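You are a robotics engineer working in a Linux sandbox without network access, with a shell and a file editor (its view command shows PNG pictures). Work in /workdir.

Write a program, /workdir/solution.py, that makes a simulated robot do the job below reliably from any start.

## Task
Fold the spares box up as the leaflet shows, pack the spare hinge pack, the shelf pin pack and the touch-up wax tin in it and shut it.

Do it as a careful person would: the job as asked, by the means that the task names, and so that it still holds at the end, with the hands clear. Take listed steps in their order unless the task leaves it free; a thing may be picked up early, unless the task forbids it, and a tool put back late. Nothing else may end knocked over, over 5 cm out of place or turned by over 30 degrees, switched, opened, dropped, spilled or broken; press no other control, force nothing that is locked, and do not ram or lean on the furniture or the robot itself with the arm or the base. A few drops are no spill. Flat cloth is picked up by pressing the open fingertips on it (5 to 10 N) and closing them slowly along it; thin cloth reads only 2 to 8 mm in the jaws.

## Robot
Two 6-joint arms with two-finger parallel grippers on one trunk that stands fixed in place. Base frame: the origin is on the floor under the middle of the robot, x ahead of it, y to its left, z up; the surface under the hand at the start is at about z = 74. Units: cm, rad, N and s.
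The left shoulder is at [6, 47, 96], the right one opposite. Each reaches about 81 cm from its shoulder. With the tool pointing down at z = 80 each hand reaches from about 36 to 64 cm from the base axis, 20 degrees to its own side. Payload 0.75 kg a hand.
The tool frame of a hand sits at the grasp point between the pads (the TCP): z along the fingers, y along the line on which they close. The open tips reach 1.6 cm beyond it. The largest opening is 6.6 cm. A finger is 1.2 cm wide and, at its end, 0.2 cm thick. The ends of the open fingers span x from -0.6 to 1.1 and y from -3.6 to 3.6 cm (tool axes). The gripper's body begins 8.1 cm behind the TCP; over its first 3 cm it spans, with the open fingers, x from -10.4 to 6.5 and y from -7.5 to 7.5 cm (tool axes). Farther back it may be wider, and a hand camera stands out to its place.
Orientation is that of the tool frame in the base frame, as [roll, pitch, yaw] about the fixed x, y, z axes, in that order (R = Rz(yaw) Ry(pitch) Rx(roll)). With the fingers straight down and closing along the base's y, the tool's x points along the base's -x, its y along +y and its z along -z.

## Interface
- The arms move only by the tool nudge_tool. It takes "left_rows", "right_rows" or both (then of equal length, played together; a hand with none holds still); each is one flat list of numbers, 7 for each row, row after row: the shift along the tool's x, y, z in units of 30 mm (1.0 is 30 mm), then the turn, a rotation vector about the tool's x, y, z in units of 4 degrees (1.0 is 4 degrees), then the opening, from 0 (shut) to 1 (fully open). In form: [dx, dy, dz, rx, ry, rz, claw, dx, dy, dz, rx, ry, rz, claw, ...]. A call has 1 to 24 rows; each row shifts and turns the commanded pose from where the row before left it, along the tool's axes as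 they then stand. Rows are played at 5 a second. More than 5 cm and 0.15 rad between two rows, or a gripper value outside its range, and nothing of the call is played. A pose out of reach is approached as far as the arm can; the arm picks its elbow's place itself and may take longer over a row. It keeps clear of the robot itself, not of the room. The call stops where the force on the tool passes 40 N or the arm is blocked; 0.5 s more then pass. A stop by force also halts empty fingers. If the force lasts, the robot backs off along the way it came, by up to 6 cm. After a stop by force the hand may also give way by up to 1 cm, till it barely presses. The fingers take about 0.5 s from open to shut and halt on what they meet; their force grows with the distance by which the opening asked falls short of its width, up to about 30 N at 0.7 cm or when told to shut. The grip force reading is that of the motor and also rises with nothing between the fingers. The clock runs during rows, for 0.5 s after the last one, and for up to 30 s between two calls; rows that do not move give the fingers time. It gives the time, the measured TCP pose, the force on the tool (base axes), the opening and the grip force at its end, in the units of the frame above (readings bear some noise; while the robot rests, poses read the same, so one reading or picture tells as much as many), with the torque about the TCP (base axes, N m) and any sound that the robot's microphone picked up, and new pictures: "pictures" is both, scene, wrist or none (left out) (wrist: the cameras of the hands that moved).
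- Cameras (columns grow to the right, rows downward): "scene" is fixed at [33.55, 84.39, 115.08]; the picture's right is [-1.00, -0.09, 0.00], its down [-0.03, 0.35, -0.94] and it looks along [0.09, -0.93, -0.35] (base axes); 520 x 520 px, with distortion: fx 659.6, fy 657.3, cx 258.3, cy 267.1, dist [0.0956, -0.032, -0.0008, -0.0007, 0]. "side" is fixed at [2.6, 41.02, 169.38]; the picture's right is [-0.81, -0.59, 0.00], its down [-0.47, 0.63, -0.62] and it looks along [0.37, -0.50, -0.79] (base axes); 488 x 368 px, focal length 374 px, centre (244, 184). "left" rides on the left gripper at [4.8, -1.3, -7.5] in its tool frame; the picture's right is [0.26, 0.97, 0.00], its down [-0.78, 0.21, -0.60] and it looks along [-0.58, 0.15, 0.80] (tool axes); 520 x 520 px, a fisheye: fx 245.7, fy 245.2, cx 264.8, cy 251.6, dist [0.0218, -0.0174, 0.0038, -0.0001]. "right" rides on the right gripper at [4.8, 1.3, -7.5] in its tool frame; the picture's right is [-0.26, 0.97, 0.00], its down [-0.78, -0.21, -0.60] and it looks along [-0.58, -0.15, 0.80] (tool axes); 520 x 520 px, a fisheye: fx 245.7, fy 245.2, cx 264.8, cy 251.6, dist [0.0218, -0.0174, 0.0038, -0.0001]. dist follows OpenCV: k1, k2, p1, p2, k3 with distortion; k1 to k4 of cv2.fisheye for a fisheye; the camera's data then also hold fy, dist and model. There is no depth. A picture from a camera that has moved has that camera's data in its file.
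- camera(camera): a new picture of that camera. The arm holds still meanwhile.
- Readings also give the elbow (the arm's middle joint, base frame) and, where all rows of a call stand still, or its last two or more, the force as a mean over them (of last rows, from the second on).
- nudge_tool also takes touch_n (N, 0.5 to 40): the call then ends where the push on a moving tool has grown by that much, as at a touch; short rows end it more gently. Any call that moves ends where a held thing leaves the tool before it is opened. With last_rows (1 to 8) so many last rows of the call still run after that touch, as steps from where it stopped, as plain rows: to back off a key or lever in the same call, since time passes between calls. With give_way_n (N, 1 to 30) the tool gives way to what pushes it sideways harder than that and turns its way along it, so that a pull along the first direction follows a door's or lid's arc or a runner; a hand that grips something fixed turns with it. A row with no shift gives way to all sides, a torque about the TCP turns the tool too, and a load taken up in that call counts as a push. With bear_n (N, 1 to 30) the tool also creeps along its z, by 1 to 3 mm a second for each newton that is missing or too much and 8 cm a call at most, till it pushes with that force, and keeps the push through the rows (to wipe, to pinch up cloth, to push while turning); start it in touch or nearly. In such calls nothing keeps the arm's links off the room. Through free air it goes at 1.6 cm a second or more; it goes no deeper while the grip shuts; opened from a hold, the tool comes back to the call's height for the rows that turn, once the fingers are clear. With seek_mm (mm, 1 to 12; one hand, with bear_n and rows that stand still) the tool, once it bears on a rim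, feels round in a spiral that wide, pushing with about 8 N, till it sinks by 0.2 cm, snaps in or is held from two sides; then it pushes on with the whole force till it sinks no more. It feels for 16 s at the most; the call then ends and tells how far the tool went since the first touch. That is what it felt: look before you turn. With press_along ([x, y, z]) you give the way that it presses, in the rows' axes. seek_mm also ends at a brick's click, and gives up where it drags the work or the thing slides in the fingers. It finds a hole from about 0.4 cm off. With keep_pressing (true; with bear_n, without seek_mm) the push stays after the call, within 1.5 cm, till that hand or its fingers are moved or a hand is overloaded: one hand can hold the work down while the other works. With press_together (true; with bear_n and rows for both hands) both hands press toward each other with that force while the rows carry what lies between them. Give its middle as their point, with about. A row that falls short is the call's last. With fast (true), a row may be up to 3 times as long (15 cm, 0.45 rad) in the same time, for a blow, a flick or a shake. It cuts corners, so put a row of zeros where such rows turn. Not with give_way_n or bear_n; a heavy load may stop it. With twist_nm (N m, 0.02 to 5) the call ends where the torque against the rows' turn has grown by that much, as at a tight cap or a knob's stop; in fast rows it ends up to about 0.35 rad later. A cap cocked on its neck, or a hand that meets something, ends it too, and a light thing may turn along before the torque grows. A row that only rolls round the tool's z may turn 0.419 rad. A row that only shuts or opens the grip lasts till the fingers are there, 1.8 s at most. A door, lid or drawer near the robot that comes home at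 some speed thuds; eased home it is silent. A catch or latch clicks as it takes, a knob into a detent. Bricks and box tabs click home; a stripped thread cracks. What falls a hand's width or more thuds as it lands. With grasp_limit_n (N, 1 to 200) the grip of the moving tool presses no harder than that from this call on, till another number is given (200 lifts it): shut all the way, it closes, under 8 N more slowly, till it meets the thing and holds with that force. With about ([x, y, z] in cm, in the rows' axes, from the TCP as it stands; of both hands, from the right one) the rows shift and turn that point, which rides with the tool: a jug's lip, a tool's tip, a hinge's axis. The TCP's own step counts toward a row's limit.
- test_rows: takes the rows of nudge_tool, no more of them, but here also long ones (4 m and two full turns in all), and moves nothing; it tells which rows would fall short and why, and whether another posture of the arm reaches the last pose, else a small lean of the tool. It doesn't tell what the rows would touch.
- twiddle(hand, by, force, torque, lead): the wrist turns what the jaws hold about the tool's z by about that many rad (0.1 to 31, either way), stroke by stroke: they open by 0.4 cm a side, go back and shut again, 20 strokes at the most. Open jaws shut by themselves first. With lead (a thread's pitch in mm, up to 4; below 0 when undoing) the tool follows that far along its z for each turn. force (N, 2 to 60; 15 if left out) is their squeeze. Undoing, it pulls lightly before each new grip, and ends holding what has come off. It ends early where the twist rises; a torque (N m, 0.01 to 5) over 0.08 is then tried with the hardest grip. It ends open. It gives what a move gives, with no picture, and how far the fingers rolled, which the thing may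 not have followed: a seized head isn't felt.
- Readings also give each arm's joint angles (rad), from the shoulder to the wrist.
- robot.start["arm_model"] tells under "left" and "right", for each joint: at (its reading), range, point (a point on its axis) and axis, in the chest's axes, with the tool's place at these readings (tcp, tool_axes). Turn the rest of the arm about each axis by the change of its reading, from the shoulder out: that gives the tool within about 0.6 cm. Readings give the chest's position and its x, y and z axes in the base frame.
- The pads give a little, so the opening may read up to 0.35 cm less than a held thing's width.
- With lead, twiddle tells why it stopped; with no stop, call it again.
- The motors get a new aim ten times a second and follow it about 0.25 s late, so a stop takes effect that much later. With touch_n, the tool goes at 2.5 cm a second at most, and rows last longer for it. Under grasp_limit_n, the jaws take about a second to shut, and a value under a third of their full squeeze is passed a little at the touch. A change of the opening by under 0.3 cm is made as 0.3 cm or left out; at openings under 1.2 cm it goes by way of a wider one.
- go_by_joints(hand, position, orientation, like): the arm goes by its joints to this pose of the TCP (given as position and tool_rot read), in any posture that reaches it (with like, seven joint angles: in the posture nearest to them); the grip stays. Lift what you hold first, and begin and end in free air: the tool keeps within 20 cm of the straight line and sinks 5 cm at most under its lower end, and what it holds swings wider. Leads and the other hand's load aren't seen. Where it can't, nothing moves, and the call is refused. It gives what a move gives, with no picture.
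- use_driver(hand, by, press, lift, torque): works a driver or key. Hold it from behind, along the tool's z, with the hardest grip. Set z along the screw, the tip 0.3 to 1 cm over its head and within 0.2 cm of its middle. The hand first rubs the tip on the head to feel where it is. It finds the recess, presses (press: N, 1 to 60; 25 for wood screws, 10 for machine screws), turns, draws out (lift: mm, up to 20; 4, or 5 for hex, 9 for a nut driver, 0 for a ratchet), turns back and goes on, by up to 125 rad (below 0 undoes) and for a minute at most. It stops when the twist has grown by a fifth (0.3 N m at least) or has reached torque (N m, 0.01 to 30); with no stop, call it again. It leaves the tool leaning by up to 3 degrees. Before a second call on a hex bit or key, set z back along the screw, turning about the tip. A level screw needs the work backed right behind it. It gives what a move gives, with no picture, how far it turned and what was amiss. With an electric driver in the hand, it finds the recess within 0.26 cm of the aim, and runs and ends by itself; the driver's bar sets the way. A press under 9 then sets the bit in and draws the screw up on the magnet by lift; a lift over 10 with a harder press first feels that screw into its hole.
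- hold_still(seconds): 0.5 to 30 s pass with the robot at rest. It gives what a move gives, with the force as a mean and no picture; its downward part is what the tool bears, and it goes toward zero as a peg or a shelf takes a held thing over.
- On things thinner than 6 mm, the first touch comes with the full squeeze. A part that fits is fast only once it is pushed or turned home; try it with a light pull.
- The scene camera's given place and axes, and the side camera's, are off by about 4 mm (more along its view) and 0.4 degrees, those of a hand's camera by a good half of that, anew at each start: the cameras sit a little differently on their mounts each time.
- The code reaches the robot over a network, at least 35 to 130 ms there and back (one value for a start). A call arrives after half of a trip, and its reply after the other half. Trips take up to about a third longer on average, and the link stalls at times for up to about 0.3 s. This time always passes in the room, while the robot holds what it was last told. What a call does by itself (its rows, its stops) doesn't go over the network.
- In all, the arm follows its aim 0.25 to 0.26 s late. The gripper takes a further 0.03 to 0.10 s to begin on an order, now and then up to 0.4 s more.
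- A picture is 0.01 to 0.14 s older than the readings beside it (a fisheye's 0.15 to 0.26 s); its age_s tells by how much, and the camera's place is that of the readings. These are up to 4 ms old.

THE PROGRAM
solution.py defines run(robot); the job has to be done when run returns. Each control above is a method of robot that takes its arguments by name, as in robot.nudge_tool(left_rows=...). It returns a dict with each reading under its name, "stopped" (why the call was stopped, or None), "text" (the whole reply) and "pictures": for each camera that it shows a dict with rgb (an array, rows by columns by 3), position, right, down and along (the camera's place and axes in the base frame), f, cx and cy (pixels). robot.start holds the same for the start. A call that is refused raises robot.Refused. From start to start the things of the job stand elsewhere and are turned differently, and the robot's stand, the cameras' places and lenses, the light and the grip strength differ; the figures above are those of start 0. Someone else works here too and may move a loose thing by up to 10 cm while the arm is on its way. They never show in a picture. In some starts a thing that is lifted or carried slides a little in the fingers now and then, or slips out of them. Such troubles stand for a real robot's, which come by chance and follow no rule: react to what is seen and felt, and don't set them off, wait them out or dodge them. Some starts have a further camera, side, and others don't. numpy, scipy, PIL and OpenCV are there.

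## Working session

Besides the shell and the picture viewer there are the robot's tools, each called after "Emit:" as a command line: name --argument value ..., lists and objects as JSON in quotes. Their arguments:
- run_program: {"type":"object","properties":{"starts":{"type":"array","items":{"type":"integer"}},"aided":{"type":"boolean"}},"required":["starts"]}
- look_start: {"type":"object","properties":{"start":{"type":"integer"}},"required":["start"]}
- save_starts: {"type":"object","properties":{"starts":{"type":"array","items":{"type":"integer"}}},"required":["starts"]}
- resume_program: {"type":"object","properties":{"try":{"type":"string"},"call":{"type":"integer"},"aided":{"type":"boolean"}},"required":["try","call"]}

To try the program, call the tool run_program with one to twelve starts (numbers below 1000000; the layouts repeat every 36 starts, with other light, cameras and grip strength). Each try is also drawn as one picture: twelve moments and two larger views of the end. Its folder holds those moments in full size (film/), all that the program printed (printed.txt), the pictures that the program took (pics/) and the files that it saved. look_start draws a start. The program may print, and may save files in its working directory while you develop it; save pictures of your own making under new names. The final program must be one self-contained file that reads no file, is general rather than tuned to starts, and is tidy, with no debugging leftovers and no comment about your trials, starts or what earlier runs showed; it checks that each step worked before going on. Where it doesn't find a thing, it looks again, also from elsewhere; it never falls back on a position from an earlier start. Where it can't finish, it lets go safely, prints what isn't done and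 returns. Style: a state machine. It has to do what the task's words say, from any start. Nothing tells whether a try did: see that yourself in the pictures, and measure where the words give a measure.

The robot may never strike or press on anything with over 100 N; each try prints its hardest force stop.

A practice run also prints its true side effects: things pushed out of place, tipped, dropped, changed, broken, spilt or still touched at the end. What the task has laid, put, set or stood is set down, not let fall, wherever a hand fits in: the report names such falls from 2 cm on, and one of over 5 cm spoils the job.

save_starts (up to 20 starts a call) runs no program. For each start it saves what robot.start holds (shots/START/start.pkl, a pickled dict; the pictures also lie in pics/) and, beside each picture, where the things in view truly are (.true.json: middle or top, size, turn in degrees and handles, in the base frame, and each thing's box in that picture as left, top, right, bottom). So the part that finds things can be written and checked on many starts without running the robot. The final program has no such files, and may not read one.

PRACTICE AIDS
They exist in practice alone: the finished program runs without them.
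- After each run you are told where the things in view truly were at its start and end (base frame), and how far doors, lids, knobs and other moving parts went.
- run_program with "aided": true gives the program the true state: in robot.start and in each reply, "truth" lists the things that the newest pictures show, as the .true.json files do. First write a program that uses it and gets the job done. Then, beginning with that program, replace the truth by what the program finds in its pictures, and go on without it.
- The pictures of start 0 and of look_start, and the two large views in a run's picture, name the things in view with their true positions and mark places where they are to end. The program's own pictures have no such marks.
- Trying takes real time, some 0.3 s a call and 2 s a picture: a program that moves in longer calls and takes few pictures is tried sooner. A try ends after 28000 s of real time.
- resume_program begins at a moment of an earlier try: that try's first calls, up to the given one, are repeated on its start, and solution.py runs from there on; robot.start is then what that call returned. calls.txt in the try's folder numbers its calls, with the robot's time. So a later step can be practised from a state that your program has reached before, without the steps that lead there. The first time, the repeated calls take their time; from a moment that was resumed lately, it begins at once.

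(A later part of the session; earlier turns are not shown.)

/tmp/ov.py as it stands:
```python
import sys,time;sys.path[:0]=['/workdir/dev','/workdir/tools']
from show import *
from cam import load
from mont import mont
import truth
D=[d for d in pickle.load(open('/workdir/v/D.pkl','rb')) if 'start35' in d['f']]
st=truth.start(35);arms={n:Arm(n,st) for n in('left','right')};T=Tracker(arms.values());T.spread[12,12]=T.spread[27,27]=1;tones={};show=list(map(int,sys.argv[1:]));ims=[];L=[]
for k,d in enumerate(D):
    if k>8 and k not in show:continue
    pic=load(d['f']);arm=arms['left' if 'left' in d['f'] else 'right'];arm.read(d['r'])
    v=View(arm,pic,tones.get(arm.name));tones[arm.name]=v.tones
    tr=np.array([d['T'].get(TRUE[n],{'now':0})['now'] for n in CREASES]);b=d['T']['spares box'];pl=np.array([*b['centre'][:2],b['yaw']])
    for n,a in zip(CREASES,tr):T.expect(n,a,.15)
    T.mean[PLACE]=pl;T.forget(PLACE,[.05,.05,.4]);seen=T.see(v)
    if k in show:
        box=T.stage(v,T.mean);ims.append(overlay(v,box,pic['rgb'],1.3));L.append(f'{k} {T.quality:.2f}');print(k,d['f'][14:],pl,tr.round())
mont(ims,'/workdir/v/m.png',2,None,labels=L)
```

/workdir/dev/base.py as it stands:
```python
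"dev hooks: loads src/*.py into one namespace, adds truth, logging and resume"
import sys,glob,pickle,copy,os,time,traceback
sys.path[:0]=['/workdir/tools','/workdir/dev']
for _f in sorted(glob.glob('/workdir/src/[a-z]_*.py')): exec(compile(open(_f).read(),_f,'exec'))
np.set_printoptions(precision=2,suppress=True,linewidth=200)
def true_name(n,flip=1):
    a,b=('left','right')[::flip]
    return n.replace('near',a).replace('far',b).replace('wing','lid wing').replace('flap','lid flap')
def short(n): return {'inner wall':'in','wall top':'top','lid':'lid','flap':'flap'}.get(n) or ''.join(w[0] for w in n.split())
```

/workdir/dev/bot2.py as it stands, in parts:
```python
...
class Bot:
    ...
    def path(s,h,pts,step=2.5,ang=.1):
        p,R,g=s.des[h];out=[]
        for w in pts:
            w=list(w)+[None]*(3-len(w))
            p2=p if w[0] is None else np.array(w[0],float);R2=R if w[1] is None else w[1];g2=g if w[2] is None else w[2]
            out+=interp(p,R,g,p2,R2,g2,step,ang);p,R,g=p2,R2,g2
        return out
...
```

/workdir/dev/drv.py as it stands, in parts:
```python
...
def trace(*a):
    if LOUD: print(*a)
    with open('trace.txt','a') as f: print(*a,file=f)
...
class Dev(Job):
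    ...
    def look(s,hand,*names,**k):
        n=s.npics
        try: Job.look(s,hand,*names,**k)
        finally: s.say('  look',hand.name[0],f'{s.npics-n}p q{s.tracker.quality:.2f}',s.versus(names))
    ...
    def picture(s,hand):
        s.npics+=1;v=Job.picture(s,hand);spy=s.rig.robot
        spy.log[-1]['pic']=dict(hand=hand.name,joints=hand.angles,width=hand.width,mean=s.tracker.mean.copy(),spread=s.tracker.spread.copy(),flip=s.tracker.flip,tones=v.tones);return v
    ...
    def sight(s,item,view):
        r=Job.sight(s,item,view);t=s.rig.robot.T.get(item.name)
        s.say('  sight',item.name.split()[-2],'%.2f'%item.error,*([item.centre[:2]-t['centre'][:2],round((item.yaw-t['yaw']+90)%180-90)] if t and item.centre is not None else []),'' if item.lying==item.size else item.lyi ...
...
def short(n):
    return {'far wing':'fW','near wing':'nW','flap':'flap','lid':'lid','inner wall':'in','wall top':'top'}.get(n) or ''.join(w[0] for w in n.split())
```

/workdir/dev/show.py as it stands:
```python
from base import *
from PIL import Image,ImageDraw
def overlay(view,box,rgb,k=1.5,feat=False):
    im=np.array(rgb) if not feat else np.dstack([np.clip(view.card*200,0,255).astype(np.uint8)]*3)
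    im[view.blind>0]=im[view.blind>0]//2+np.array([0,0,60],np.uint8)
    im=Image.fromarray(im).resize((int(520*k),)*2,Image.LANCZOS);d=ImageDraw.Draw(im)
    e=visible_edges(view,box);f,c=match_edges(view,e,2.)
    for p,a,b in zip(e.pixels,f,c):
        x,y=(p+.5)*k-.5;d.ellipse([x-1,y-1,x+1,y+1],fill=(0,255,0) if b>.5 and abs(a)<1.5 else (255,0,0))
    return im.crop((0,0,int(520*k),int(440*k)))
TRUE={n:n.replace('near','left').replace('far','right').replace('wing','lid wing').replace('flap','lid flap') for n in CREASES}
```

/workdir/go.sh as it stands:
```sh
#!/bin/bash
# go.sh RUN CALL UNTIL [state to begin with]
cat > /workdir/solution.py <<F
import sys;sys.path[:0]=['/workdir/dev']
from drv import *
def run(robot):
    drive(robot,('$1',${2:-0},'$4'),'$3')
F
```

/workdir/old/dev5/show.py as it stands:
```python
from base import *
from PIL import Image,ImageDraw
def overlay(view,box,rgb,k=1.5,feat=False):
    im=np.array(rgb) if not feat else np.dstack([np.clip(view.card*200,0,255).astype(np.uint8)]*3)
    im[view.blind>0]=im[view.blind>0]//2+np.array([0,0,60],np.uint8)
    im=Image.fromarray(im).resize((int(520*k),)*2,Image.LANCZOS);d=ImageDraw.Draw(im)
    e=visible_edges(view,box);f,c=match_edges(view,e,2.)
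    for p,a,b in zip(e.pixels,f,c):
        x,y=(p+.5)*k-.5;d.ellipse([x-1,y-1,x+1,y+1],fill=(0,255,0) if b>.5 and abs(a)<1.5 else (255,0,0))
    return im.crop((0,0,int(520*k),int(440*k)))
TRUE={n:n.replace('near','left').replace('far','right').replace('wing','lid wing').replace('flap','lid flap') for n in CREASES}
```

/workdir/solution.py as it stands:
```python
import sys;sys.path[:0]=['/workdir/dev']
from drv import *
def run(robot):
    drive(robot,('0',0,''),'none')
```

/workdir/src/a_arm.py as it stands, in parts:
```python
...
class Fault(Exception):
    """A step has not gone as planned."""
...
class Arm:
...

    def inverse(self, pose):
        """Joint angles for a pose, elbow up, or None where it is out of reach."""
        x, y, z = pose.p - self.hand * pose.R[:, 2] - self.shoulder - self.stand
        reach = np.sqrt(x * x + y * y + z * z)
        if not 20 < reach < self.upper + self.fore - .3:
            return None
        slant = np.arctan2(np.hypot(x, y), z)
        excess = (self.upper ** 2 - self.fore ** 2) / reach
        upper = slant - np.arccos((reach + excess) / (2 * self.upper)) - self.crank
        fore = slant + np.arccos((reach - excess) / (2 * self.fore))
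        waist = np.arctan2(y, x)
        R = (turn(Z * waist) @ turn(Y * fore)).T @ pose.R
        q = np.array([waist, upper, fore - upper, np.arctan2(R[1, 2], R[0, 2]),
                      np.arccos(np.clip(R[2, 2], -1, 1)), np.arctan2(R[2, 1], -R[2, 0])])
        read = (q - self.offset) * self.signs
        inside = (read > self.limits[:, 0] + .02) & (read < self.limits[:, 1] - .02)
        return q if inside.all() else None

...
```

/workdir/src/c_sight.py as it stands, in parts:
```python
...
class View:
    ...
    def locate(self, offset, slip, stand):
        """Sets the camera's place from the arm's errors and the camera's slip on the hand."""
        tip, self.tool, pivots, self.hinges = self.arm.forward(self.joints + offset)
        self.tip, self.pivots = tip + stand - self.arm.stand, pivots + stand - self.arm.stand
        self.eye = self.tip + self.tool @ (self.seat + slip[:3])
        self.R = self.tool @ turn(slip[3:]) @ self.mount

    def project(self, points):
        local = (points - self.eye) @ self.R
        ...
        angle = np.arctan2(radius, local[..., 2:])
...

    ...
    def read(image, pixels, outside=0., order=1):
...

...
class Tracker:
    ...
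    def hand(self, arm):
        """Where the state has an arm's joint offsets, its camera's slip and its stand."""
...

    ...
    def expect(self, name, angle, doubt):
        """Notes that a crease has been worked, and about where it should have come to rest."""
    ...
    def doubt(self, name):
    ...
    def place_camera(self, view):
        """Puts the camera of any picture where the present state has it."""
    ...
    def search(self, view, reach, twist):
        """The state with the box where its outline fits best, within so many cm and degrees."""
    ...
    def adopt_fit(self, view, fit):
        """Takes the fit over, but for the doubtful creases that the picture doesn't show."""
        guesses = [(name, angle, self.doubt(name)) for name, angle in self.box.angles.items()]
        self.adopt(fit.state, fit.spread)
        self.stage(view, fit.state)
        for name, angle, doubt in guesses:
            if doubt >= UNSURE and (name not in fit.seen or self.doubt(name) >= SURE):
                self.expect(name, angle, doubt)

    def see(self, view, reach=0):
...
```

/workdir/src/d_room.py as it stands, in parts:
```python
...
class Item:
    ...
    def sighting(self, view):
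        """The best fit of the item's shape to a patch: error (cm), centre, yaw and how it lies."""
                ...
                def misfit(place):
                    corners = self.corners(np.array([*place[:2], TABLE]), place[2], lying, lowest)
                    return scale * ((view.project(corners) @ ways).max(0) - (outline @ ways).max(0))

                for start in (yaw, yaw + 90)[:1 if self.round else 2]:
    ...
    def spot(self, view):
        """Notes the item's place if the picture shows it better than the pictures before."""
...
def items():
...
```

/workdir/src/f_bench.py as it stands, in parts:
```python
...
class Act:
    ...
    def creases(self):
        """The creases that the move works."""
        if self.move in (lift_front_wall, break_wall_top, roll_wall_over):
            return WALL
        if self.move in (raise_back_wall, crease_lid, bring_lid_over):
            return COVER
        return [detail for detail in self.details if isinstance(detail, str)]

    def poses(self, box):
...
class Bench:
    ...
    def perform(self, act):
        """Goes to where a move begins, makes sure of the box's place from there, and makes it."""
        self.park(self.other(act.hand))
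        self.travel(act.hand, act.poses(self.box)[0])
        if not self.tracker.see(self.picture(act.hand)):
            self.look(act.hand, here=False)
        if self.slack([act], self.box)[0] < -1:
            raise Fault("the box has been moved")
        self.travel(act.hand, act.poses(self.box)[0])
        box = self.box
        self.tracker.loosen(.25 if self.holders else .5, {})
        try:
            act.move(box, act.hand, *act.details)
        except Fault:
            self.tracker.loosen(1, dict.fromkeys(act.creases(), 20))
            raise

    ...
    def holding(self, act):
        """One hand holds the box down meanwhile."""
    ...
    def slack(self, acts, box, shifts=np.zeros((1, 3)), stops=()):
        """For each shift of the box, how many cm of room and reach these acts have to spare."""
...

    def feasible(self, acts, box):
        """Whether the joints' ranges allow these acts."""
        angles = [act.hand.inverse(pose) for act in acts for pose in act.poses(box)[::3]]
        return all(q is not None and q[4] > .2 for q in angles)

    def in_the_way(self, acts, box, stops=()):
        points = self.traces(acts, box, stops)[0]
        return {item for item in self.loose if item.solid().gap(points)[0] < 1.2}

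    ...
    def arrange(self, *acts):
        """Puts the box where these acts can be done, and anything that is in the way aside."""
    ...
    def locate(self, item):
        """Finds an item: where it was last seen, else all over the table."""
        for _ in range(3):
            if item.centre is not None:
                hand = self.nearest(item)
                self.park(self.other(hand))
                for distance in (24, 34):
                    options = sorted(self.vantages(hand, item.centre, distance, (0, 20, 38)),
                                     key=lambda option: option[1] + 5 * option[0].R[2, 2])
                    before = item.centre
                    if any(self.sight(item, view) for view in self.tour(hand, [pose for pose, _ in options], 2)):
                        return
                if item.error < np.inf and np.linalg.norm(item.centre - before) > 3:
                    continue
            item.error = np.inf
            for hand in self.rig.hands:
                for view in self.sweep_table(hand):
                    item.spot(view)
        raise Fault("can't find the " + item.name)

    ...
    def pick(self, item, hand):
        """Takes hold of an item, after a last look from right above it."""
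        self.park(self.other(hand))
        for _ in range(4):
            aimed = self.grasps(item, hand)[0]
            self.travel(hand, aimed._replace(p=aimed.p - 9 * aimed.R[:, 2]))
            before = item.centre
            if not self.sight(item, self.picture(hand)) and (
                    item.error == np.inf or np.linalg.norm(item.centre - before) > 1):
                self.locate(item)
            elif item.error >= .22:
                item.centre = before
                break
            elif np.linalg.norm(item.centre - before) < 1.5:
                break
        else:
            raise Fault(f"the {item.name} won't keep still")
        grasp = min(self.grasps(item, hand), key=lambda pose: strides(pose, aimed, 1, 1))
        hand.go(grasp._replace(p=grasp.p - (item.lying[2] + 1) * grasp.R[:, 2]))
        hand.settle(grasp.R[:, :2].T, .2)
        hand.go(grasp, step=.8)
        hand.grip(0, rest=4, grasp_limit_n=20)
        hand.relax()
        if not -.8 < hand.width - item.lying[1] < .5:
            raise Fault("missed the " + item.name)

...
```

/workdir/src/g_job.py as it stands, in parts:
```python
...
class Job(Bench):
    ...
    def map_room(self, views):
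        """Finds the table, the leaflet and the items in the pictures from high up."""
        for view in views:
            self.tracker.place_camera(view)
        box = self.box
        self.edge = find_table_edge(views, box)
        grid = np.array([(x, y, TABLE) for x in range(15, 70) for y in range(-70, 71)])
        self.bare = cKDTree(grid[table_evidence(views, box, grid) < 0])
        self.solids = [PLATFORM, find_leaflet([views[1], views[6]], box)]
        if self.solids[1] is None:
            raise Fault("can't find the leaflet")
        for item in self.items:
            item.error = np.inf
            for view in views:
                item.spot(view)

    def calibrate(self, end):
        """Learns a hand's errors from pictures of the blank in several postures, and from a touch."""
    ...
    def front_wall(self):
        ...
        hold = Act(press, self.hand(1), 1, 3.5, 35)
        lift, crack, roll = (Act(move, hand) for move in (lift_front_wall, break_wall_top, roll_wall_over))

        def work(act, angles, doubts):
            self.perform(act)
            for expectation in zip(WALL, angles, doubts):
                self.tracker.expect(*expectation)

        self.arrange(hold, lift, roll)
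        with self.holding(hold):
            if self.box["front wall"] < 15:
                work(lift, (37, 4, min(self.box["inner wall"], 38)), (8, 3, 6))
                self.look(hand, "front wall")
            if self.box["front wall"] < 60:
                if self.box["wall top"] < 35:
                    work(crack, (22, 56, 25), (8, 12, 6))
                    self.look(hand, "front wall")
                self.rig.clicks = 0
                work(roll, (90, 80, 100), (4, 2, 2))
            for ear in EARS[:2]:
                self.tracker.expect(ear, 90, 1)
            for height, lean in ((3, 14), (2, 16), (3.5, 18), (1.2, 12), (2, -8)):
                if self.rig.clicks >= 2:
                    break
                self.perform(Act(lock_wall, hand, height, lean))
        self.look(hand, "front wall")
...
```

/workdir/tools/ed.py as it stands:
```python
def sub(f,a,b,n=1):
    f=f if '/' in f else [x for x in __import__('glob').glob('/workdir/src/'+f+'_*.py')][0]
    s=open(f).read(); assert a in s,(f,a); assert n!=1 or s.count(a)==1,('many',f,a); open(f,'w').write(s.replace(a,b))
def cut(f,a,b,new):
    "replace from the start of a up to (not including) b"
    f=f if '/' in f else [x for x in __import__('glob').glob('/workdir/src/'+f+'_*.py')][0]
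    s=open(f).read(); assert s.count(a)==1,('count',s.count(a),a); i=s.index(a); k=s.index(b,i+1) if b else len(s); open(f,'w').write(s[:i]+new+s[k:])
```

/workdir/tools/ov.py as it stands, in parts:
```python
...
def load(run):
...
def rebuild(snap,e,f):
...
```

```bash
cd /workdir && cat tools/lg2.py; python3 tools/lg2.py 071_start21 546 560 l flap; python3 tools/lg2.py 071_start21 595 608 l flap
```

```text
"python3 tools/lg2.py RUN first last hand names... : per-call log (call numbers as in the job)"
import sys;sys.path[:0]=['/workdir/dev']
from drv import *
d=glob.glob('/workdir/runs/'+sys.argv[1]+'*')[0];L=pickle.load(open(d+'/log.pkl','rb'))
m=re.search(r'#(\d+)',open(d+('/trace.txt' if os.path.exists(d+'/trace.txt') else '/printed.txt')).read());n0=int(m[1]) if m else 0
a,b,h=int(sys.argv[2]),int(sys.argv[3]),{'l':'left','r':'right'}[sys.argv[4]];box=None
for i,e in enumerate(L,n0+1):
    if 'pic' in e: p=e['pic'];box=Box(p['mean'][PLACE],p['mean'][ANGLES],p['flip'])
    if a<=i<=b and 'arms' in e:
        r=e['r'];A=e['arms'][h];T=e['T'];t=T['spares box']
        print(i,'aim',box.local(A['aim'].p).round(1),'err',((A['pose'].p-A['aim'].p)@box.R).round(1),'w%.1f %.0fN'%(r[h+'_grip_width'],r[h+'_grip_force']),'F',np.round(r[h+'_force']).astype(int),' '.join('%.0f'%T[true_name(n,box.flip)]['now'] if true_name(n,box.flip) in T else '-' for n in sys.argv[5:]),t['centre'][:2],int(t['yaw']),*re.findall('heard:.*',r['text']),(r['stopped'] or '')[:60])
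546 aim [-0.4 31.5  8. ] err [-0.2  0.1 -0.3] w6.3 0N F [-10   6   0] 0 [32.6, -8.5] -20 
547 aim [-0.4 31.5  8. ] err [-0.1 -0.  -0.3] w6.3 0N F [-8  6  0] 0 [32.6, -8.5] -20 
549 aim [ 0.1 31.8  8. ] err [-0.2 -0.1 -0.3] w6.3 0N F [-11   7   1] 0 [32.6, -8.5] -20 
550 aim [ 0.1 32.1  1.8] err [-0.1  0.1 -0.3] w6.3 0N F [ 3 -2  4] 0 [32.6, -8.5] -20 
551 aim [ 0.1 32.1  1. ] err [-0.2  0.2 -0.4] w6.3 0N F [-1  0  3] 0 [32.6, -8.5] -20 
552 aim [ 0.1 31.3  0.3] err [0.1 0.8 0. ] w6.4 1N F [-14  11  11] 0 [32.6, -8.5] -20 
553 aim [ 0.1 32.1  0.3] err [ 0.1 -0.3  0.1] w5.6 7N F [-7  3 23] 4 [32.6, -8.5] -20 
554 aim [ 0.1 30.6  2.4] err [-0.6 -0.3 -1.7] w0.0 0N F [-5  8  4] 0 [32.7, -7.8] -20 
555 aim [ 0.1 30.6  4.4] err [-0.3 -0.2 -0.2] w0.0 0N F [ 6 -9 -8] 0 [32.7, -7.8] -20 
556 aim [ 0.1 31.8  8. ] err [ 0.   0.  -0.2] w6.5 0N F [12 -7 -3] 0 [32.7, -7.8] -20 
557 aim [ 0.1 31.8  8. ] err [-0.  -0.  -0.2] w6.5 0N F [11 -7 -5] 0 [32.7, -7.8] -20 
559 aim [-7.4 13.2  9.7] err [-0.1  0.  -0.4] w6.5 0N F [ 0 -4  3] 0 [32.7, -7.8] -20 
560 aim [-7.4 13.2  9.7] err [-0.1  0.  -0.4] w6.5 0N F [ 0 -4  3] 0 [32.7, -7.8] -20 
595 aim [-0.  31.8  8. ] err [ 0.2 -0.   0.3] w6.6 0N F [ 5 -2  1] 0 [32.9, -6.2] -19 
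597 aim [ 0.  31.8  8. ] err [ 0.1 -0.   0.2] w6.6 0N F [2 0 2] 0 [32.9, -6.2] -19 
598 aim [ 0.  32.   1.8] err [-0.3  0.1 -0.2] w6.6 0N F [ 3 -1  4] 0 [32.9, -6.2] -19 
599 aim [ 0. 32.  1.] err [-0.4  0.1 -0.3] w6.6 0N F [0 0 4] 0 [32.9, -6.2] -19 
600 aim [ 0.  31.2  0.3] err [-0.1  0.9  0. ] w6.6 0N F [-11   9   8] 0 [32.9, -6.2] -19 
601 aim [ 0.  32.1  0.3] err [-0.1 -0.3  0. ] w5.7 8N F [-10   6  24] 6 [32.9, -6.1] -19 
602 aim [ 0.  30.6  2.5] err [-0.1  0.8 -0.4] w4.1 5N F [-8 12 23] 55 [32.9, -6.3] -19 
603 aim [ 0.  31.5  1.1] err [-0.1  0.6 -0. ] w4.1 11N F [ 7 -4 11] 22 [32.9, -6.3] -19 
604 aim [ 0.  31.5  1.1] err [-0.1  0.3  0.3] w6.6 0N F [1 0 0] 22 [32.7, -7.1] -19 
605 aim [ 0.  31.5  3.1] err [-0.3  0.2 -0.3] w6.6 0N F [ 1 -2 -6] 22 [32.7, -7.1] -19 
606 aim [ 0.  31.8  8. ] err [-0.   0.1 -0.1] w6.6 0N F [11 -8 -3] 22 [32.7, -7.1] -19 
607 aim [ 0.  31.8  8. ] err [-0.   0.1 -0.1] w6.6 0N F [10 -6 -3] 22 [32.7, -7.1] -19 
```

```bash
cd /workdir && cat > tools/prises.py <<'E'
"python3 tools/prises.py RUN... : one line for each prise"
import sys;sys.path[:0]=['/workdir/dev']
from drv import *
for d in sorted(sum((glob.glob('/workdir/runs/'+a+'*') for a in sys.argv[1:]),[])):
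    L=pickle.load(open(d+'/log.pkl','rb'));lines=open(d+'/trace.txt').read().split('\n');n0=int(re.search(r'#(\d+)','\n'.join(lines))[1])
    for k,l in enumerate(lines):
        m=re.match(r'#(\d+) prise (.) (.*)',l)
        if not m: continue
        a,h,name=int(m[1]),{'l':'left','r':'right'}[m[2]],m[3].strip();flip=[e['pic']['flip'] for e in L if 'pic' in e][-1];tn=true_name(name,flip)
        seq=[e for e in L[a-n0:a-n0+32] if 'arms' in e]
        j=next((i for i,e in enumerate(seq) if e['arms'][h]['load'][2]<-25),None)
        if j is None or j+4>=len(seq): print(d[14:],l,'?');continue
        ang=lambda e:'%.0f'%e['T'][tn]['now'] if tn in e['T'] else '-'
        c0,c1=np.array(seq[j-2]['T']['spares box']['centre'][:2]),np.array(seq[j+4]['T']['spares box']['centre'][:2])
        print(d[14:].replace('_start','/'),a,h[0],short(name),'|',' | '.join('%s w%.1f %.0fN z%.1f Fz%.0f'%(ang(e),e['r'][h+'_grip_width'],e['r'][h+'_grip_force'],e['arms'][h]['pose'].p[2]-TABLE,e['r'][h+'_force'][2]) for e in seq[j-1:j+2]),'->',ang(seq[j+4]),'drift %.1f'%np.linalg.norm(c1-c0))
E
python3 tools/prises.py 071
```

```text
071/12 80 r fs | 0 w6.6 0N z0.4 Fz-4 | 4 w6.3 10N z0.4 Fz14 | 9 w0.9 0N z0.8 Fz11 -> 9 drift 0.2
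071/12 93 r fs | 9 w6.6 0N z0.3 Fz-5 | 13 w6.2 9N z0.3 Fz14 | 59 w4.9 9N z2.4 Fz25 -> 25 drift 0.8
071/12 151 r ns | 0 w6.5 1N z0.2 Fz6 | 5 w6.1 10N z0.4 Fz21 | 20 w0.0 0N z0.8 Fz-2 -> 20 drift 0.3
071/12 170 r ns | 20 w6.6 0N z0.2 Fz4 | 26 w5.9 9N z0.4 Fz17 | 76 w4.5 9N z2.1 Fz20 -> 36 drift 0.8
071/12 215 r in | -0 w6.6 0N z0.3 Fz15 | 2 w5.9 10N z0.4 Fz25 | 49 w5.1 9N z2.4 Fz26 -> 21 drift 0.7
071/12 232 r in | 21 w6.6 0N z0.3 Fz11 | 24 w5.7 9N z0.4 Fz18 | 79 w4.3 9N z2.1 Fz22 -> 38 drift 1.0
071/12 452 l flap | 0 w6.6 0N z0.3 Fz13 | 6 w6.1 10N z0.4 Fz20 | 56 w4.1 10N z2.1 Fz20 -> 22 drift 1.4
071/12 496 l fW | 0 w6.6 0N z0.3 Fz-5 | 6 w6.3 10N z0.4 Fz10 | 14 w0.0 3N z0.3 Fz7 -> 14 drift 0.6
071/12 514 l fW | 14 w6.6 0N z0.4 Fz-4 | 19 w6.3 10N z0.4 Fz12 | 68 w3.9 9N z2.1 Fz16 -> 32 drift 0.7
071/12 562 l nW | 0 w6.6 1N z0.2 Fz11 | 5 w5.8 8N z0.3 Fz19 | 26 w1.0 0N z1.2 Fz-2 -> 26 drift 0.2
071/12 612 l flap | 19 w6.6 0N z0.3 Fz18 | 24 w5.7 8N z0.4 Fz22 | 86 w3.9 8N z2.0 Fz21 -> 42 drift 1.4
071/21 90 r ns | 0 w6.5 4N z0.3 Fz14 | 4 w5.8 10N z0.3 Fz21 | 20 w1.2 0N z1.1 Fz-1 -> 20 drift 0.1
071/21 111 r ns | 20 w6.6 1N z0.3 Fz14 | 25 w5.6 8N z0.4 Fz23 | 84 w4.7 7N z2.3 Fz24 -> 40 drift 0.7
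071/21 171 r fs | 0 w6.6 0N z0.4 Fz-4 | 5 w6.2 8N z0.4 Fz13 | 54 w5.0 3N z2.4 Fz17 -> 24 drift 0.7
071/21 228 r in | -0 w6.6 0N z0.4 Fz15 | 2 w5.9 8N z0.4 Fz21 | 49 w5.5 8N z2.5 Fz26 -> 22 drift 0.8
071/21 544 l flap | 0 w6.4 1N z0.4 Fz11 | 4 w5.6 7N z0.4 Fz23 | 0 w0.0 0N z0.7 Fz4 -> 0 drift 0.7
071/21 561 l flap | 0 w6.6 1N z0.3 Fz13 | 4 w5.7 8N z0.4 Fz24 | 1 w1.2 0N z0.9 Fz9 -> 1 drift 0.8
071/21 577 l flap | 1 w6.6 0N z0.4 Fz13 | 4 w5.8 10N z0.4 Fz24 | 0 w1.3 0N z1.0 Fz9 -> 0 drift 0.8
071/21 593 l flap | 0 w6.6 0N z0.3 Fz8 | 6 w5.7 8N z0.3 Fz24 | 55 w4.1 5N z2.1 Fz23 -> 22 drift 0.9
071/21 664 l fW | 0 w6.5 0N z0.4 Fz-4 | 6 w6.2 8N z0.4 Fz13 | 65 w4.7 6N z2.3 Fz16 -> 23 drift 0.8
071/21 730 l nW | 0 w6.6 0N z0.3 Fz13 | 5 w5.7 8N z0.3 Fz20 | 55 w4.1 9N z2.1 Fz23 -> 20 drift 0.8
071/21 750 l nW | 20 w6.6 0N z0.3 Fz11 | 24 w5.6 6N z0.3 Fz15 | 86 w4.0 5N z2.0 Fz20 -> 42 drift 0.9
071/21 792 l flap | 21 w6.6 2N z0.4 Fz11 | 26 w5.5 2N z0.3 Fz21 | 99 w3.6 4N z1.8 Fz18 -> 50 drift 0.7
071/25 77 r fs | 0 w6.6 0N z0.3 Fz-4 | 5 w6.4 8N z0.4 Fz11 | 13 w3.0 0N z1.6 Fz17 -> 13 drift 0.1
071/25 90 r fs | 13 w6.6 0N z0.4 Fz-4 | 18 w6.4 9N z0.5 Fz11 | 66 w4.8 6N z2.3 Fz16 -> 31 drift 1.0
071/25 149 r ns | 0 w6.6 0N z0.3 Fz13 | 4 w5.8 10N z0.3 Fz22 | 54 w5.0 8N z2.4 Fz25 -> 21 drift 0.4
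071/25 165 r ns | 21 w6.6 2N z0.4 Fz11 | 26 w5.7 8N z0.4 Fz19 | 80 w4.5 8N z2.2 Fz22 -> 38 drift 0.6
071/25 213 r in | -0 w6.6 0N z0.3 Fz15 | 2 w6.0 9N z0.3 Fz24 | 50 w5.2 8N z2.5 Fz24 -> 21 drift 0.3
071/25 450 l flap | 0 w6.6 0N z0.4 Fz15 | 6 w6.3 9N z0.4 Fz25 | 67 w4.7 4N z2.3 Fz19 -> 24 drift 1.6
071/25 497 l fW | 0 w6.6 1N z0.4 Fz-5 | 6 w6.3 9N z0.4 Fz13 | 63 w4.7 5N z2.3 Fz16 -> 22 drift 0.6
071/25 516 l fW | 22 w6.6 0N z0.4 Fz-4 | 29 w6.1 8N z0.4 Fz12 | 110 w3.3 0N z1.7 Fz15 -> 57 drift 0.3
071/25 575 l nW | 1 w6.6 0N z0.3 Fz18 | 6 w5.8 8N z0.4 Fz21 | 66 w4.7 5N z2.3 Fz25 -> 23 drift 0.9
071/25 633 l flap | 18 w6.6 1N z0.4 Fz5 | 24 w6.2 7N z0.4 Fz24 | 102 w3.8 2N z2.0 Fz14 -> 51 drift 1.2
071/32 204 r fs | -0 w6.6 0N z0.2 Fz-6 | 5 w6.5 10N z0.3 Fz10 | 11 w2.2 0N z1.2 Fz11 -> 11 drift 0.4
071/32 218 r fs | 11 w6.6 0N z0.3 Fz-4 | 17 w6.5 9N z0.3 Fz11 | 66 w4.8 10N z2.3 Fz20 -> 31 drift 0.9
071/32 297 r ns | 0 w6.6 0N z0.3 Fz8 | 5 w5.8 9N z0.4 Fz21 | 54 w5.0 10N z2.4 Fz25 -> 20 drift 0.6
071/32 315 r ns | 20 w6.6 0N z0.3 Fz10 | 25 w5.6 4N z0.3 Fz20 | 78 w4.4 10N z2.2 Fz23 -> 37 drift 0.4
071/32 363 r in | -0 w6.6 0N z0.3 Fz3 | 2 w6.5 8N z0.4 Fz20 | 39 w5.2 10N z2.5 Fz20 -> 16 drift 1.1
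071/32 382 r in | 16 w6.6 0N z0.3 Fz5 | 19 w6.2 8N z0.4 Fz22 | 79 w4.5 8N z2.2 Fz20 -> 38 drift 1.2
```

```bash
cd /workdir && cat > tools/items_eval.py <<'E'
"python3 tools/items_eval.py RUN... : item fits in the logged pictures taken near the items"
import sys;sys.path[:0]=['/workdir/tools']
from ov import *
from multiprocessing import Pool
def one(run):
    snap,P=load(run);out=[]
    for c,(e,f) in P.items():
        tr,v,rgb=rebuild(snap,e,f)
        if tr.spread[30,30]>50 or c<77: continue
        tr.place_camera(v)
        for it in items():
            t=e['T'].get(it.name)
            if not t: continue
            cen=np.array([*t['centre'][:2],TABLE]);px=v.project(cen+Z)
            if np.linalg.norm(px-v.centre-(-40,40))>150 or np.linalg.norm(v.eye-cen)>36: continue
            err,ce,yaw,ly=it.sighting(v)
            if ce is None: continue
            out.append((run,c,it.name.split()[-2],err,*(ce[:2]-cen[:2]),0 if it.round else (yaw-t['yaw']+90)%180-90,ly==it.size))
    return out
if __name__=='__main__':
    R=Pool(4).map(one,sys.argv[1:])
    for rows in R:
        for name in('hinge','pin','wax'):
            a=np.array([r[3:] for r in rows if r[2]==name],float)
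            if not len(a): continue
            med=np.median(a[:,1:3],0);d=np.linalg.norm(a[:,1:3]-med,axis=1);good=(d<.45)&(abs(a[:,3])<6)&(a[:,4]>0)
            print(rows[0][0],name,len(a),'good err',np.round(np.percentile(a[good,0],[10,50,90,100]),2),'bad',[(round(x[0],2),round(y,1),int(x[4])) for x,y in zip(a[~good].tolist(),d[~good].tolist()) if x[0]<.35])
E
nproc; time python3 tools/items_eval.py 071_start12 071_start21 071_start25 071_start32
```

```text
2Traceback (most recent call last):
  File "/workdir/tools/items_eval.py", line 27, in <module>
    print(rows[0][0],name,len(a),'good err',np.round(np.percentile(a[good,0],[10,50,90,100]),2),'bad',[(round(x[0],2),round(y,1),int(x[4])) for x,y in zip(a[~good].tolist(),d[~good].tolist()) if x[0]<.35])
                                                     ~~~~~~~~~~~~~^^^^^^^^^^^^^^^^^^^^^^^^^^
    return _quantile_unchecked(
        a, q, axis, out, overwrite_input, method, keepdims, weights)
    return _ureduce(a,
                    func=_quantile_ureduce_func,
    ...<5 lines>...
                    overwrite_input=overwrite_input,
                    method=method)
    r = func(a, **kwargs)
    result = _quantile(arr,
                       quantiles=q,
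    ...<2 lines>...
                       out=out,
                       weights=wgt)
    slices_having_nans = np.isnan(arr[-1, ...])
                                  ~~~^^^^^^^^^
IndexError: index -1 is out of bounds for axis 0 with size 0

real	0m22.441s
user	0m40.888s
sys	0m1.317s
```

```bash
cd /workdir && sed -i "s/np.round(np.percentile(a\[good,0\],\[10,50,90,100\]),2)/np.round(np.percentile(a[good,0],[10,50,90,100]),2) if good.any() else None/; s/Pool(4)/Pool(2)/" tools/items_eval.py && python3 tools/items_eval.py 071_start12 071_start21 071_start25 071_start32 | cut -c1-250
```

```text
071_start12 hinge 13 good err None bad [(0.12, 2.3, 1), (0.04, 2.3, 1)]
071_start12 pin 12 good err [0.09 0.12 0.15 0.17] bad []
071_start12 wax 16 good err [0.05 0.08 0.14 0.14] bad [(0.31, 0.9, 1), (0.27, 0.7, 1), (0.34, 0.8, 1), (0.3, 0.9, 1)]
071_start21 hinge 4 good err [0.05 0.09 0.37 0.43] bad []
071_start21 pin 9 good err [0.06 0.07 0.35 0.36] bad [(0.13, 0.5, 1)]
071_start21 wax 4 good err [0.07 0.08 0.08 0.08] bad [(0.23, 0.7, 1)]
071_start25 hinge 12 good err None bad [(0.29, 1.8, 1), (0.14, 2.3, 1), (0.06, 2.0, 1)]
071_start25 pin 7 good err [0.08 0.1  0.11 0.11] bad []
071_start25 wax 6 good err [0.05 0.11 0.26 0.31] bad []
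071_start32 hinge 1 good err [0.16 0.16 0.16 0.16] bad []
071_start32 pin 4 good err [0.14 0.15 0.16 0.16] bad []
071_start32 wax 1 good err [0.08 0.08 0.08 0.08] bad []
```

```bash
cd /workdir && cat > tools/items_eval.py <<'E'
"python3 tools/items_eval.py RUN... : item fits in the logged pictures taken near the items"
import sys;sys.path[:0]=['/workdir/tools']
from ov import *
from multiprocessing import Pool
def one(run):
    snap,P=load(run);out=[]
    for c,(e,f) in P.items():
        p=e['pic']
        if p['spread'][30,30]>50 or c<60: continue
        tr,v,rgb=rebuild(snap,e,f);tr.place_camera(v);off=tr.box.place[:2]-e['T']['spares box']['centre'][:2]
        if np.linalg.norm(off)>1.2: continue
        for it in items():
            t=e['T'].get(it.name)
            if not t: continue
            cen=np.array([*t['centre'][:2],TABLE]);px=v.project(cen+Z)
            if np.linalg.norm(px-v.centre)>170 or np.linalg.norm(v.eye-cen)>38: continue
            err,ce,yaw,ly=it.sighting(v)
            if ce is None: continue
            out.append((run,c,it.name.split()[-2],err,np.linalg.norm(ce[:2]-cen[:2]-off),0 if it.round else (yaw-t['yaw']+90)%180-90,ly==it.size))
    return out
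if __name__=='__main__':
    R=Pool(2).map(one,sys.argv[1:])
    for rows in R:
        for name in('hinge','pin','wax'):
            r=[r for r in rows if r[2]==name];a=np.array([x[3:] for x in r],float)
            if not len(a): continue
            good=(a[:,1]<.6)&(abs(a[:,2])<6)&(a[:,3]>0)
            print(rows[0][0],name,good.sum(),'/',len(a),'good err',np.round(np.percentile(a[good,0],[10,50,90,100]),2) if good.any() else None,'off %.2f'%a[good,1].mean(),'bad',*['%d:%.2f/%.1f%s'%(x[1],x[3],x[4],'' if x[6] else 'L') for x,g in zip(r,good) if x[3]<.3 and not g])
E
python3 tools/items_eval.py 071_start12 071_start21 071_start25 071_start32 2>&1| grep -v -i warn| cut -c1-250
```

```text
071_start12 hinge 11 / 24 good err [0.08 0.12 0.47 0.47] off 0.26 bad 798:0.26/0.7
071_start12 pin 9 / 12 good err [0.09 0.12 0.16 0.17] off 0.17 bad
071_start12 wax 8 / 17 good err [0.06 0.08 0.14 0.14] off 0.29 bad 617:0.30/1.2
071_start21 hinge 10 / 15 good err [0.05 0.14 0.44 0.44] off 0.26 bad
071_start21 pin 23 / 26 good err [0.06 0.24 0.34 0.48] off 0.24 bad 246:0.23/1.0
071_start21 wax 5 / 6 good err [0.07 0.08 0.09 0.09] off 0.34 bad 972:0.23/0.6
071_start25 hinge 9 / 23 good err [0.1  0.15 0.42 0.47] off 0.27 bad
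071_start25 pin 8 / 11 good err [0.09 0.11 0.22 0.26] off 0.32 bad
071_start25 wax 5 / 8 good err [0.05 0.12 0.24 0.31] off 0.28 bad
071_start32 hinge 12 / 14 good err [0.21 0.23 0.29 0.29] off 0.55 bad
071_start32 pin 4 / 5 good err [0.14 0.15 0.15 0.16] off 0.21 bad
071_start32 wax 3 / 3 good err [0.1  0.14 0.22 0.24] off 0.33 bad
```

```bash
cd /workdir && PYTHONPATH=tools python3 - <<'E'
from ed import *
sub('d','''                    return scale * ((view.project(corners) @ ways).max(0) - (outline @ ways).max(0))
''','''                    excess = (view.project(corners) @ ways).max(0) - (outline @ ways).max(0)
                    return scale * (excess - np.clip(excess.mean(), 0, 3))      # blur eats into a patch
''')
E
python3 tools/items_eval.py 071_start12 071_start21 071_start25 071_start32 2>&1| grep -v -i warn| cut -c1-250
```

```text
071_start12 hinge 11 / 24 good err [0.03 0.04 0.34 0.36] off 0.25 bad 685:0.25/2.0 798:0.20/0.6
071_start12 pin 9 / 12 good err [0.03 0.04 0.07 0.09] off 0.18 bad 119:0.22/1.0
071_start12 wax 11 / 17 good err [0.02 0.03 0.22 0.25] off 0.38 bad
071_start21 hinge 10 / 15 good err [0.04 0.05 0.34 0.34] off 0.25 bad
071_start21 pin 22 / 26 good err [0.04 0.11 0.23 0.24] off 0.23 bad 246:0.13/1.0 428:0.21/0.2 1029:0.16/1.3
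071_start21 wax 6 / 6 good err [0.03 0.04 0.11 0.14] off 0.36 bad
071_start25 hinge 9 / 23 good err [0.04 0.04 0.31 0.36] off 0.22 bad 698:0.19/1.6 771:0.26/0.7
071_start25 pin 9 / 11 good err [0.04 0.04 0.17 0.24] off 0.33 bad
071_start25 wax 5 / 8 good err [0.02 0.03 0.1  0.14] off 0.29 bad
071_start32 hinge 12 / 14 good err [0.05 0.07 0.08 0.09] off 0.53 bad 97:0.13/0.6
071_start32 pin 4 / 5 good err [0.04 0.05 0.07 0.07] off 0.20 bad
071_start32 wax 3 / 3 good err [0.03 0.05 0.11 0.13] off 0.33 bad
```

```bash
cd /workdir && PYTHONPATH=tools python3 - <<'E'
from ed import *
sub('f','''        item.spot(view)
        return item.error < .22
''','''        item.spot(view)
        return item.error < .13
''')
cut('f','''            before = item.centre
            if not self.sight(item, self.picture(hand)) and (''','''        else:
            raise Fault(f"the {item.name} won't keep still")''','''            before = item.centre, item.yaw, item.lying
            clear = self.sight(item, self.picture(hand))
            moved = np.linalg.norm(item.centre - before[0])
            if clear and moved < 1.5:
                break
            if not clear and item.error < np.inf and moved < 1:
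                item.centre, item.yaw, item.lying = before
                break
            if not clear:
                self.locate(item)
''')
sub('c','''            if doubt >= UNSURE and (name not in fit.seen or self.doubt(name) >= SURE):
                self.expect(name, angle, doubt)
''','''            if doubt >= UNSURE and name not in fit.seen:
                self.expect(name, angle, doubt)
            elif doubt >= UNSURE and self.doubt(name) >= SURE:
                self.expect(name, self.box[name], max(UNSURE, self.doubt(name)))
''')
sub('a','''    def inverse(self, pose):''','''    def inverse(self, pose, margin=.02):''')
sub('a','''(read > self.limits[:, 0] + .02) & (read < self.limits[:, 1] - .02)''','''(read > self.limits[:, 0] + margin) & (read < self.limits[:, 1] - margin)''')
cut('f','''    def feasible(self, acts, box):''','''    def in_the_way''','''    def feasible(self, acts, box, margin=.08):
        """Whether the joints' ranges allow these acts, with a margin (rad)."""
        angles = (act.hand.inverse(pose, margin) for act in acts for pose in act.poses(box))
        return all(q is not None and q[4] > .12 + margin for q in angles)

''')
sub('f','''        if self.slack([act], self.box)[0] < -1:''','''        if self.slack([act], self.box)[0] < -1.4 or not self.feasible([act], self.box, .02):''')
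sub('f','''            return WALL
''','''            return WALL[::2]
''')
cut('g','''        self.arrange(hold, lift, roll)''','''                self.rig.clicks = 0''','''        def cracked():
            return self.box["wall top"] + self.box["inner wall"] > 60

        self.arrange(hold, lift, crack, roll)
        with self.holding(hold):
            if self.box["front wall"] < 15:
                work(lift, (37, 4, min(self.box["inner wall"], 38)), (8, 1, 6))
                self.look(hand, "front wall")
            if self.box["front wall"] < 60:
                if not cracked():
                    work(crack, (22, 56, 25), (6, 1, 12))
                    self.look(hand, "front wall", "inner wall")
                if not cracked():
                    raise Fault("the wall's top crease hasn't given")
''')
E
grep -n "wax" runs/071_start12/trace.txt | head; python3 - <<'E'
import pickle
L=pickle.load(open('/workdir/runs/071_start12/log.pkl','rb'))
last={}
for i,e in enumerate(L,1):
    for n in('touch-up wax tin','spare hinge pack','shelf pin pack'):
        t=e['T'].get(n)
        if t and (n not in last or abs(t['centre'][0]-last[n][0])+abs(t['centre'][1]-last[n][1])>1): print(i,e['kind'],n,t['centre']);last[n]=t['centre']
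E
```

```text
85:#709   sight wax 0.07 [0.73 0.25] -32 
87:#715   sight wax 0.07 [0.76 0.19] -32 
88:#718 FAULT missed the touch-up wax tin ['pack:254', '__enter__:141', 'in_hand:439', 'pick:415']
92:#729   sight wax 0.08 [0.88 0.33] -85 
93:#729 aside touch-up wax tin
94:#732   sight wax 0.08 [0.81 0.23] -74 
95:#735   sight wax 0.08 [0.85 0.17] -60 
97:#749   sight wax 0.08 [0.72 0.19] -76 
98:#762   sight wax 0.02 [0.93 0.16] 30 Traceback (most recent call last):
  File "<stdin>", line 2, in <module>
ModuleNotFoundError: No module named 'base'
```

```bash
cd /workdir && PYTHONPATH=dev python3 - <<'E'
from drv import *
L=pickle.load(open('/workdir/runs/071_start12/log.pkl','rb'))
last={}
for i,e in enumerate(L,1):
    for n in('touch-up wax tin','spare hinge pack','shelf pin pack'):
        t=e['T'].get(n)
        if t and (n not in last or abs(t['centre'][0]-last[n][0])+abs(t['centre'][1]-last[n][1])>1): print(i,e['kind'],n,t['centre']);last[n]=t['centre']
E
sed -n 83,100p runs/071_start12/trace.txt | cut -c1-150; grep -n "^71[4-9] \|^72[0] " runs/071_start12/calls.txt | cut -c1-200
```

```text
#692   sight pin 0.06 [1.16 0.27] 0 
#704   sight pin 0.10 [1.02 0.28] 0 
#709   sight wax 0.07 [0.73 0.25] -32 
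#712   look l 1p q0.71  @39.9,-6.4,3 e1.1,0.2,1
#715   sight wax 0.07 [0.76 0.19] -32 
#718 FAULT missed the touch-up wax tin ['pack:254', '__enter__:141', 'in_hand:439', 'pick:415']
== recover #718 t=1505 fw=90/90 top=78/79 in=100/100 bw=3/4 flap=67/67 ns=89/89? nW=87/88 nfe=90/90 nbe=87/86? fs=89/89? fW=91/91 ffe=90/90 fbe=87/87 
#726   look l 1p q0.72  @39.8,-6.4,2 e1.0,0.2,0
== pack #726 t=1517 fw=91/90? top=77/79 in=100/100 bw=3/4 flap=67/67? ns=89/89 nW=87/88 nfe=90/90? nbe=86/86 fs=89/89 fW=91/91 ffe=90/90 fbe=87/87 @39
#729   sight wax 0.08 [0.88 0.33] -85 
#729 aside touch-up wax tin
#732   sight wax 0.08 [0.81 0.23] -74 
#735   sight wax 0.08 [0.85 0.17] -60 
#746   look l 1p q0.73  @39.8,-6.4,2 e1.0,0.2,0
#749   sight wax 0.08 [0.72 0.19] -76 
#762   sight wax 0.02 [0.93 0.16] 30 
== lift_lid #762 t=1583 fw=91/90 top=77/79 in=100/100 bw=3/4 flap=67/67? ns=89/89 nW=87/88 nfe=90/90 nbe=86/86 fs=89/89 fW=91/91? ffe=90/90 fbe=87/87 
#762 press r
714:714 1499.5 s nudge_tool
715:715 1499.7 s camera
716:716 1501.3 s nudge_tool
717:717 1503.1 s nudge_tool
718:718 1505.2 s nudge_tool
719:719 1506.6 s nudge_tool
720:720 1508.8 s nudge_toolTraceback (most recent call last):
  File "<stdin>", line 1, in <module>
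  File "/workdir/dev/drv.py", line 2, in <module>
    from base import *
  File "/workdir/dev/base.py", line 4, in <module>
    for _f in sorted(glob.glob('/workdir/src/[a-z]_*.py')): exec(compile(open(_f).read(),_f,'exec'))
                                                            ~~~~^^^^^^^^^^^^^^^^^^^^^^^^^^^^^^^^^^^^
  File "/workdir/src/a_arm.py", line 6, in <module>
    import cv2
ModuleNotFoundError: No module named 'cv2'
```

```bash
cd /workdir && python3 - <<'E'
import sys;sys.path[:0]=['dev']
from drv import *
L=pickle.load(open('/workdir/runs/071_start12/log.pkl','rb'))
last={}
for i,e in enumerate(L,1):
    for n in('touch-up wax tin','spare hinge pack','shelf pin pack'):
        t=e['T'].get(n)
        if t and (n not in last or abs(t['centre'][0]-last[n][0])+abs(t['centre'][1]-last[n][1])>1): print(i,e['kind'],n,t['centre']);last[n]=t['centre']
for i in range(715,721):
    e=L[i-1]
    if 'arms' in e:
        for h in('left','right'): print(i,h,e['arms'][h]['pose'].p.round(1),e['r'][h+'_grip_width'],e['r'][h+'_grip_force'],e['arms'][h]['aim'].w,end=' ; ')
        print(e['T']['touch-up wax tin']['centre'])
E
./go.sh 0 0 none
```

```text
1 go_by_joints touch-up wax tin [53.1, 34.8, 75.2]
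1 go_by_joints spare hinge pack [52.5, -31.2, 75.2]
1 go_by_joints shelf pin pack [34.6, -37.8, 75.1]
674 nudge_tool spare hinge pack [42.4, -6.2, 76.5]
697 nudge_tool shelf pin pack [35.4, -10.1, 80.9]
716 nudge_tool touch-up wax tin [49.4, 29.2, 75.2]
717 nudge_tool touch-up wax tin [48.7, 28.1, 75.2]
739 nudge_tool touch-up wax tin [50.4, 51.1, 76.2]
754 nudge_tool touch-up wax tin [50.0, 50.4, 75.2]
755 nudge_tool touch-up wax tin [37.5, 6.3, 81.5]
756 nudge_tool touch-up wax tin [34.7, -3.3, 76.5]
716 left [53.9 35.1 77.9] 6.55 0.0 6.6 ; 716 right [ 30.3 -40.3  95.9] 6.61 0.1 6.6 ; [49.4, 29.2, 75.2]
717 left [53.9 35.1 74.3] 6.55 0.0 6.6 ; 717 right [ 30.3 -40.3  95.9] 6.61 0.0 6.6 ; [48.7, 28.1, 75.2]
718 left [53.8 35.1 74.2] 0.0 16.3 0.0 ; 718 right [ 30.3 -40.3  95.9] 6.61 0.1 6.6 ; [48.7, 28.1, 75.2]
719 left [53.8 35.1 74.2] 0.0 16.4 0.0 ; 719 right [ 30.3 -40.3  95.9] 6.61 0.0 6.6 ; [48.7, 28.1, 75.2]
720 left [53.9 35.1 81.4] 0.0 16.6 0.0 ; 720 right [ 30.3 -40.3  95.9] 6.61 0.0 6.6 ; [48.7, 28.1, 75.2]
```

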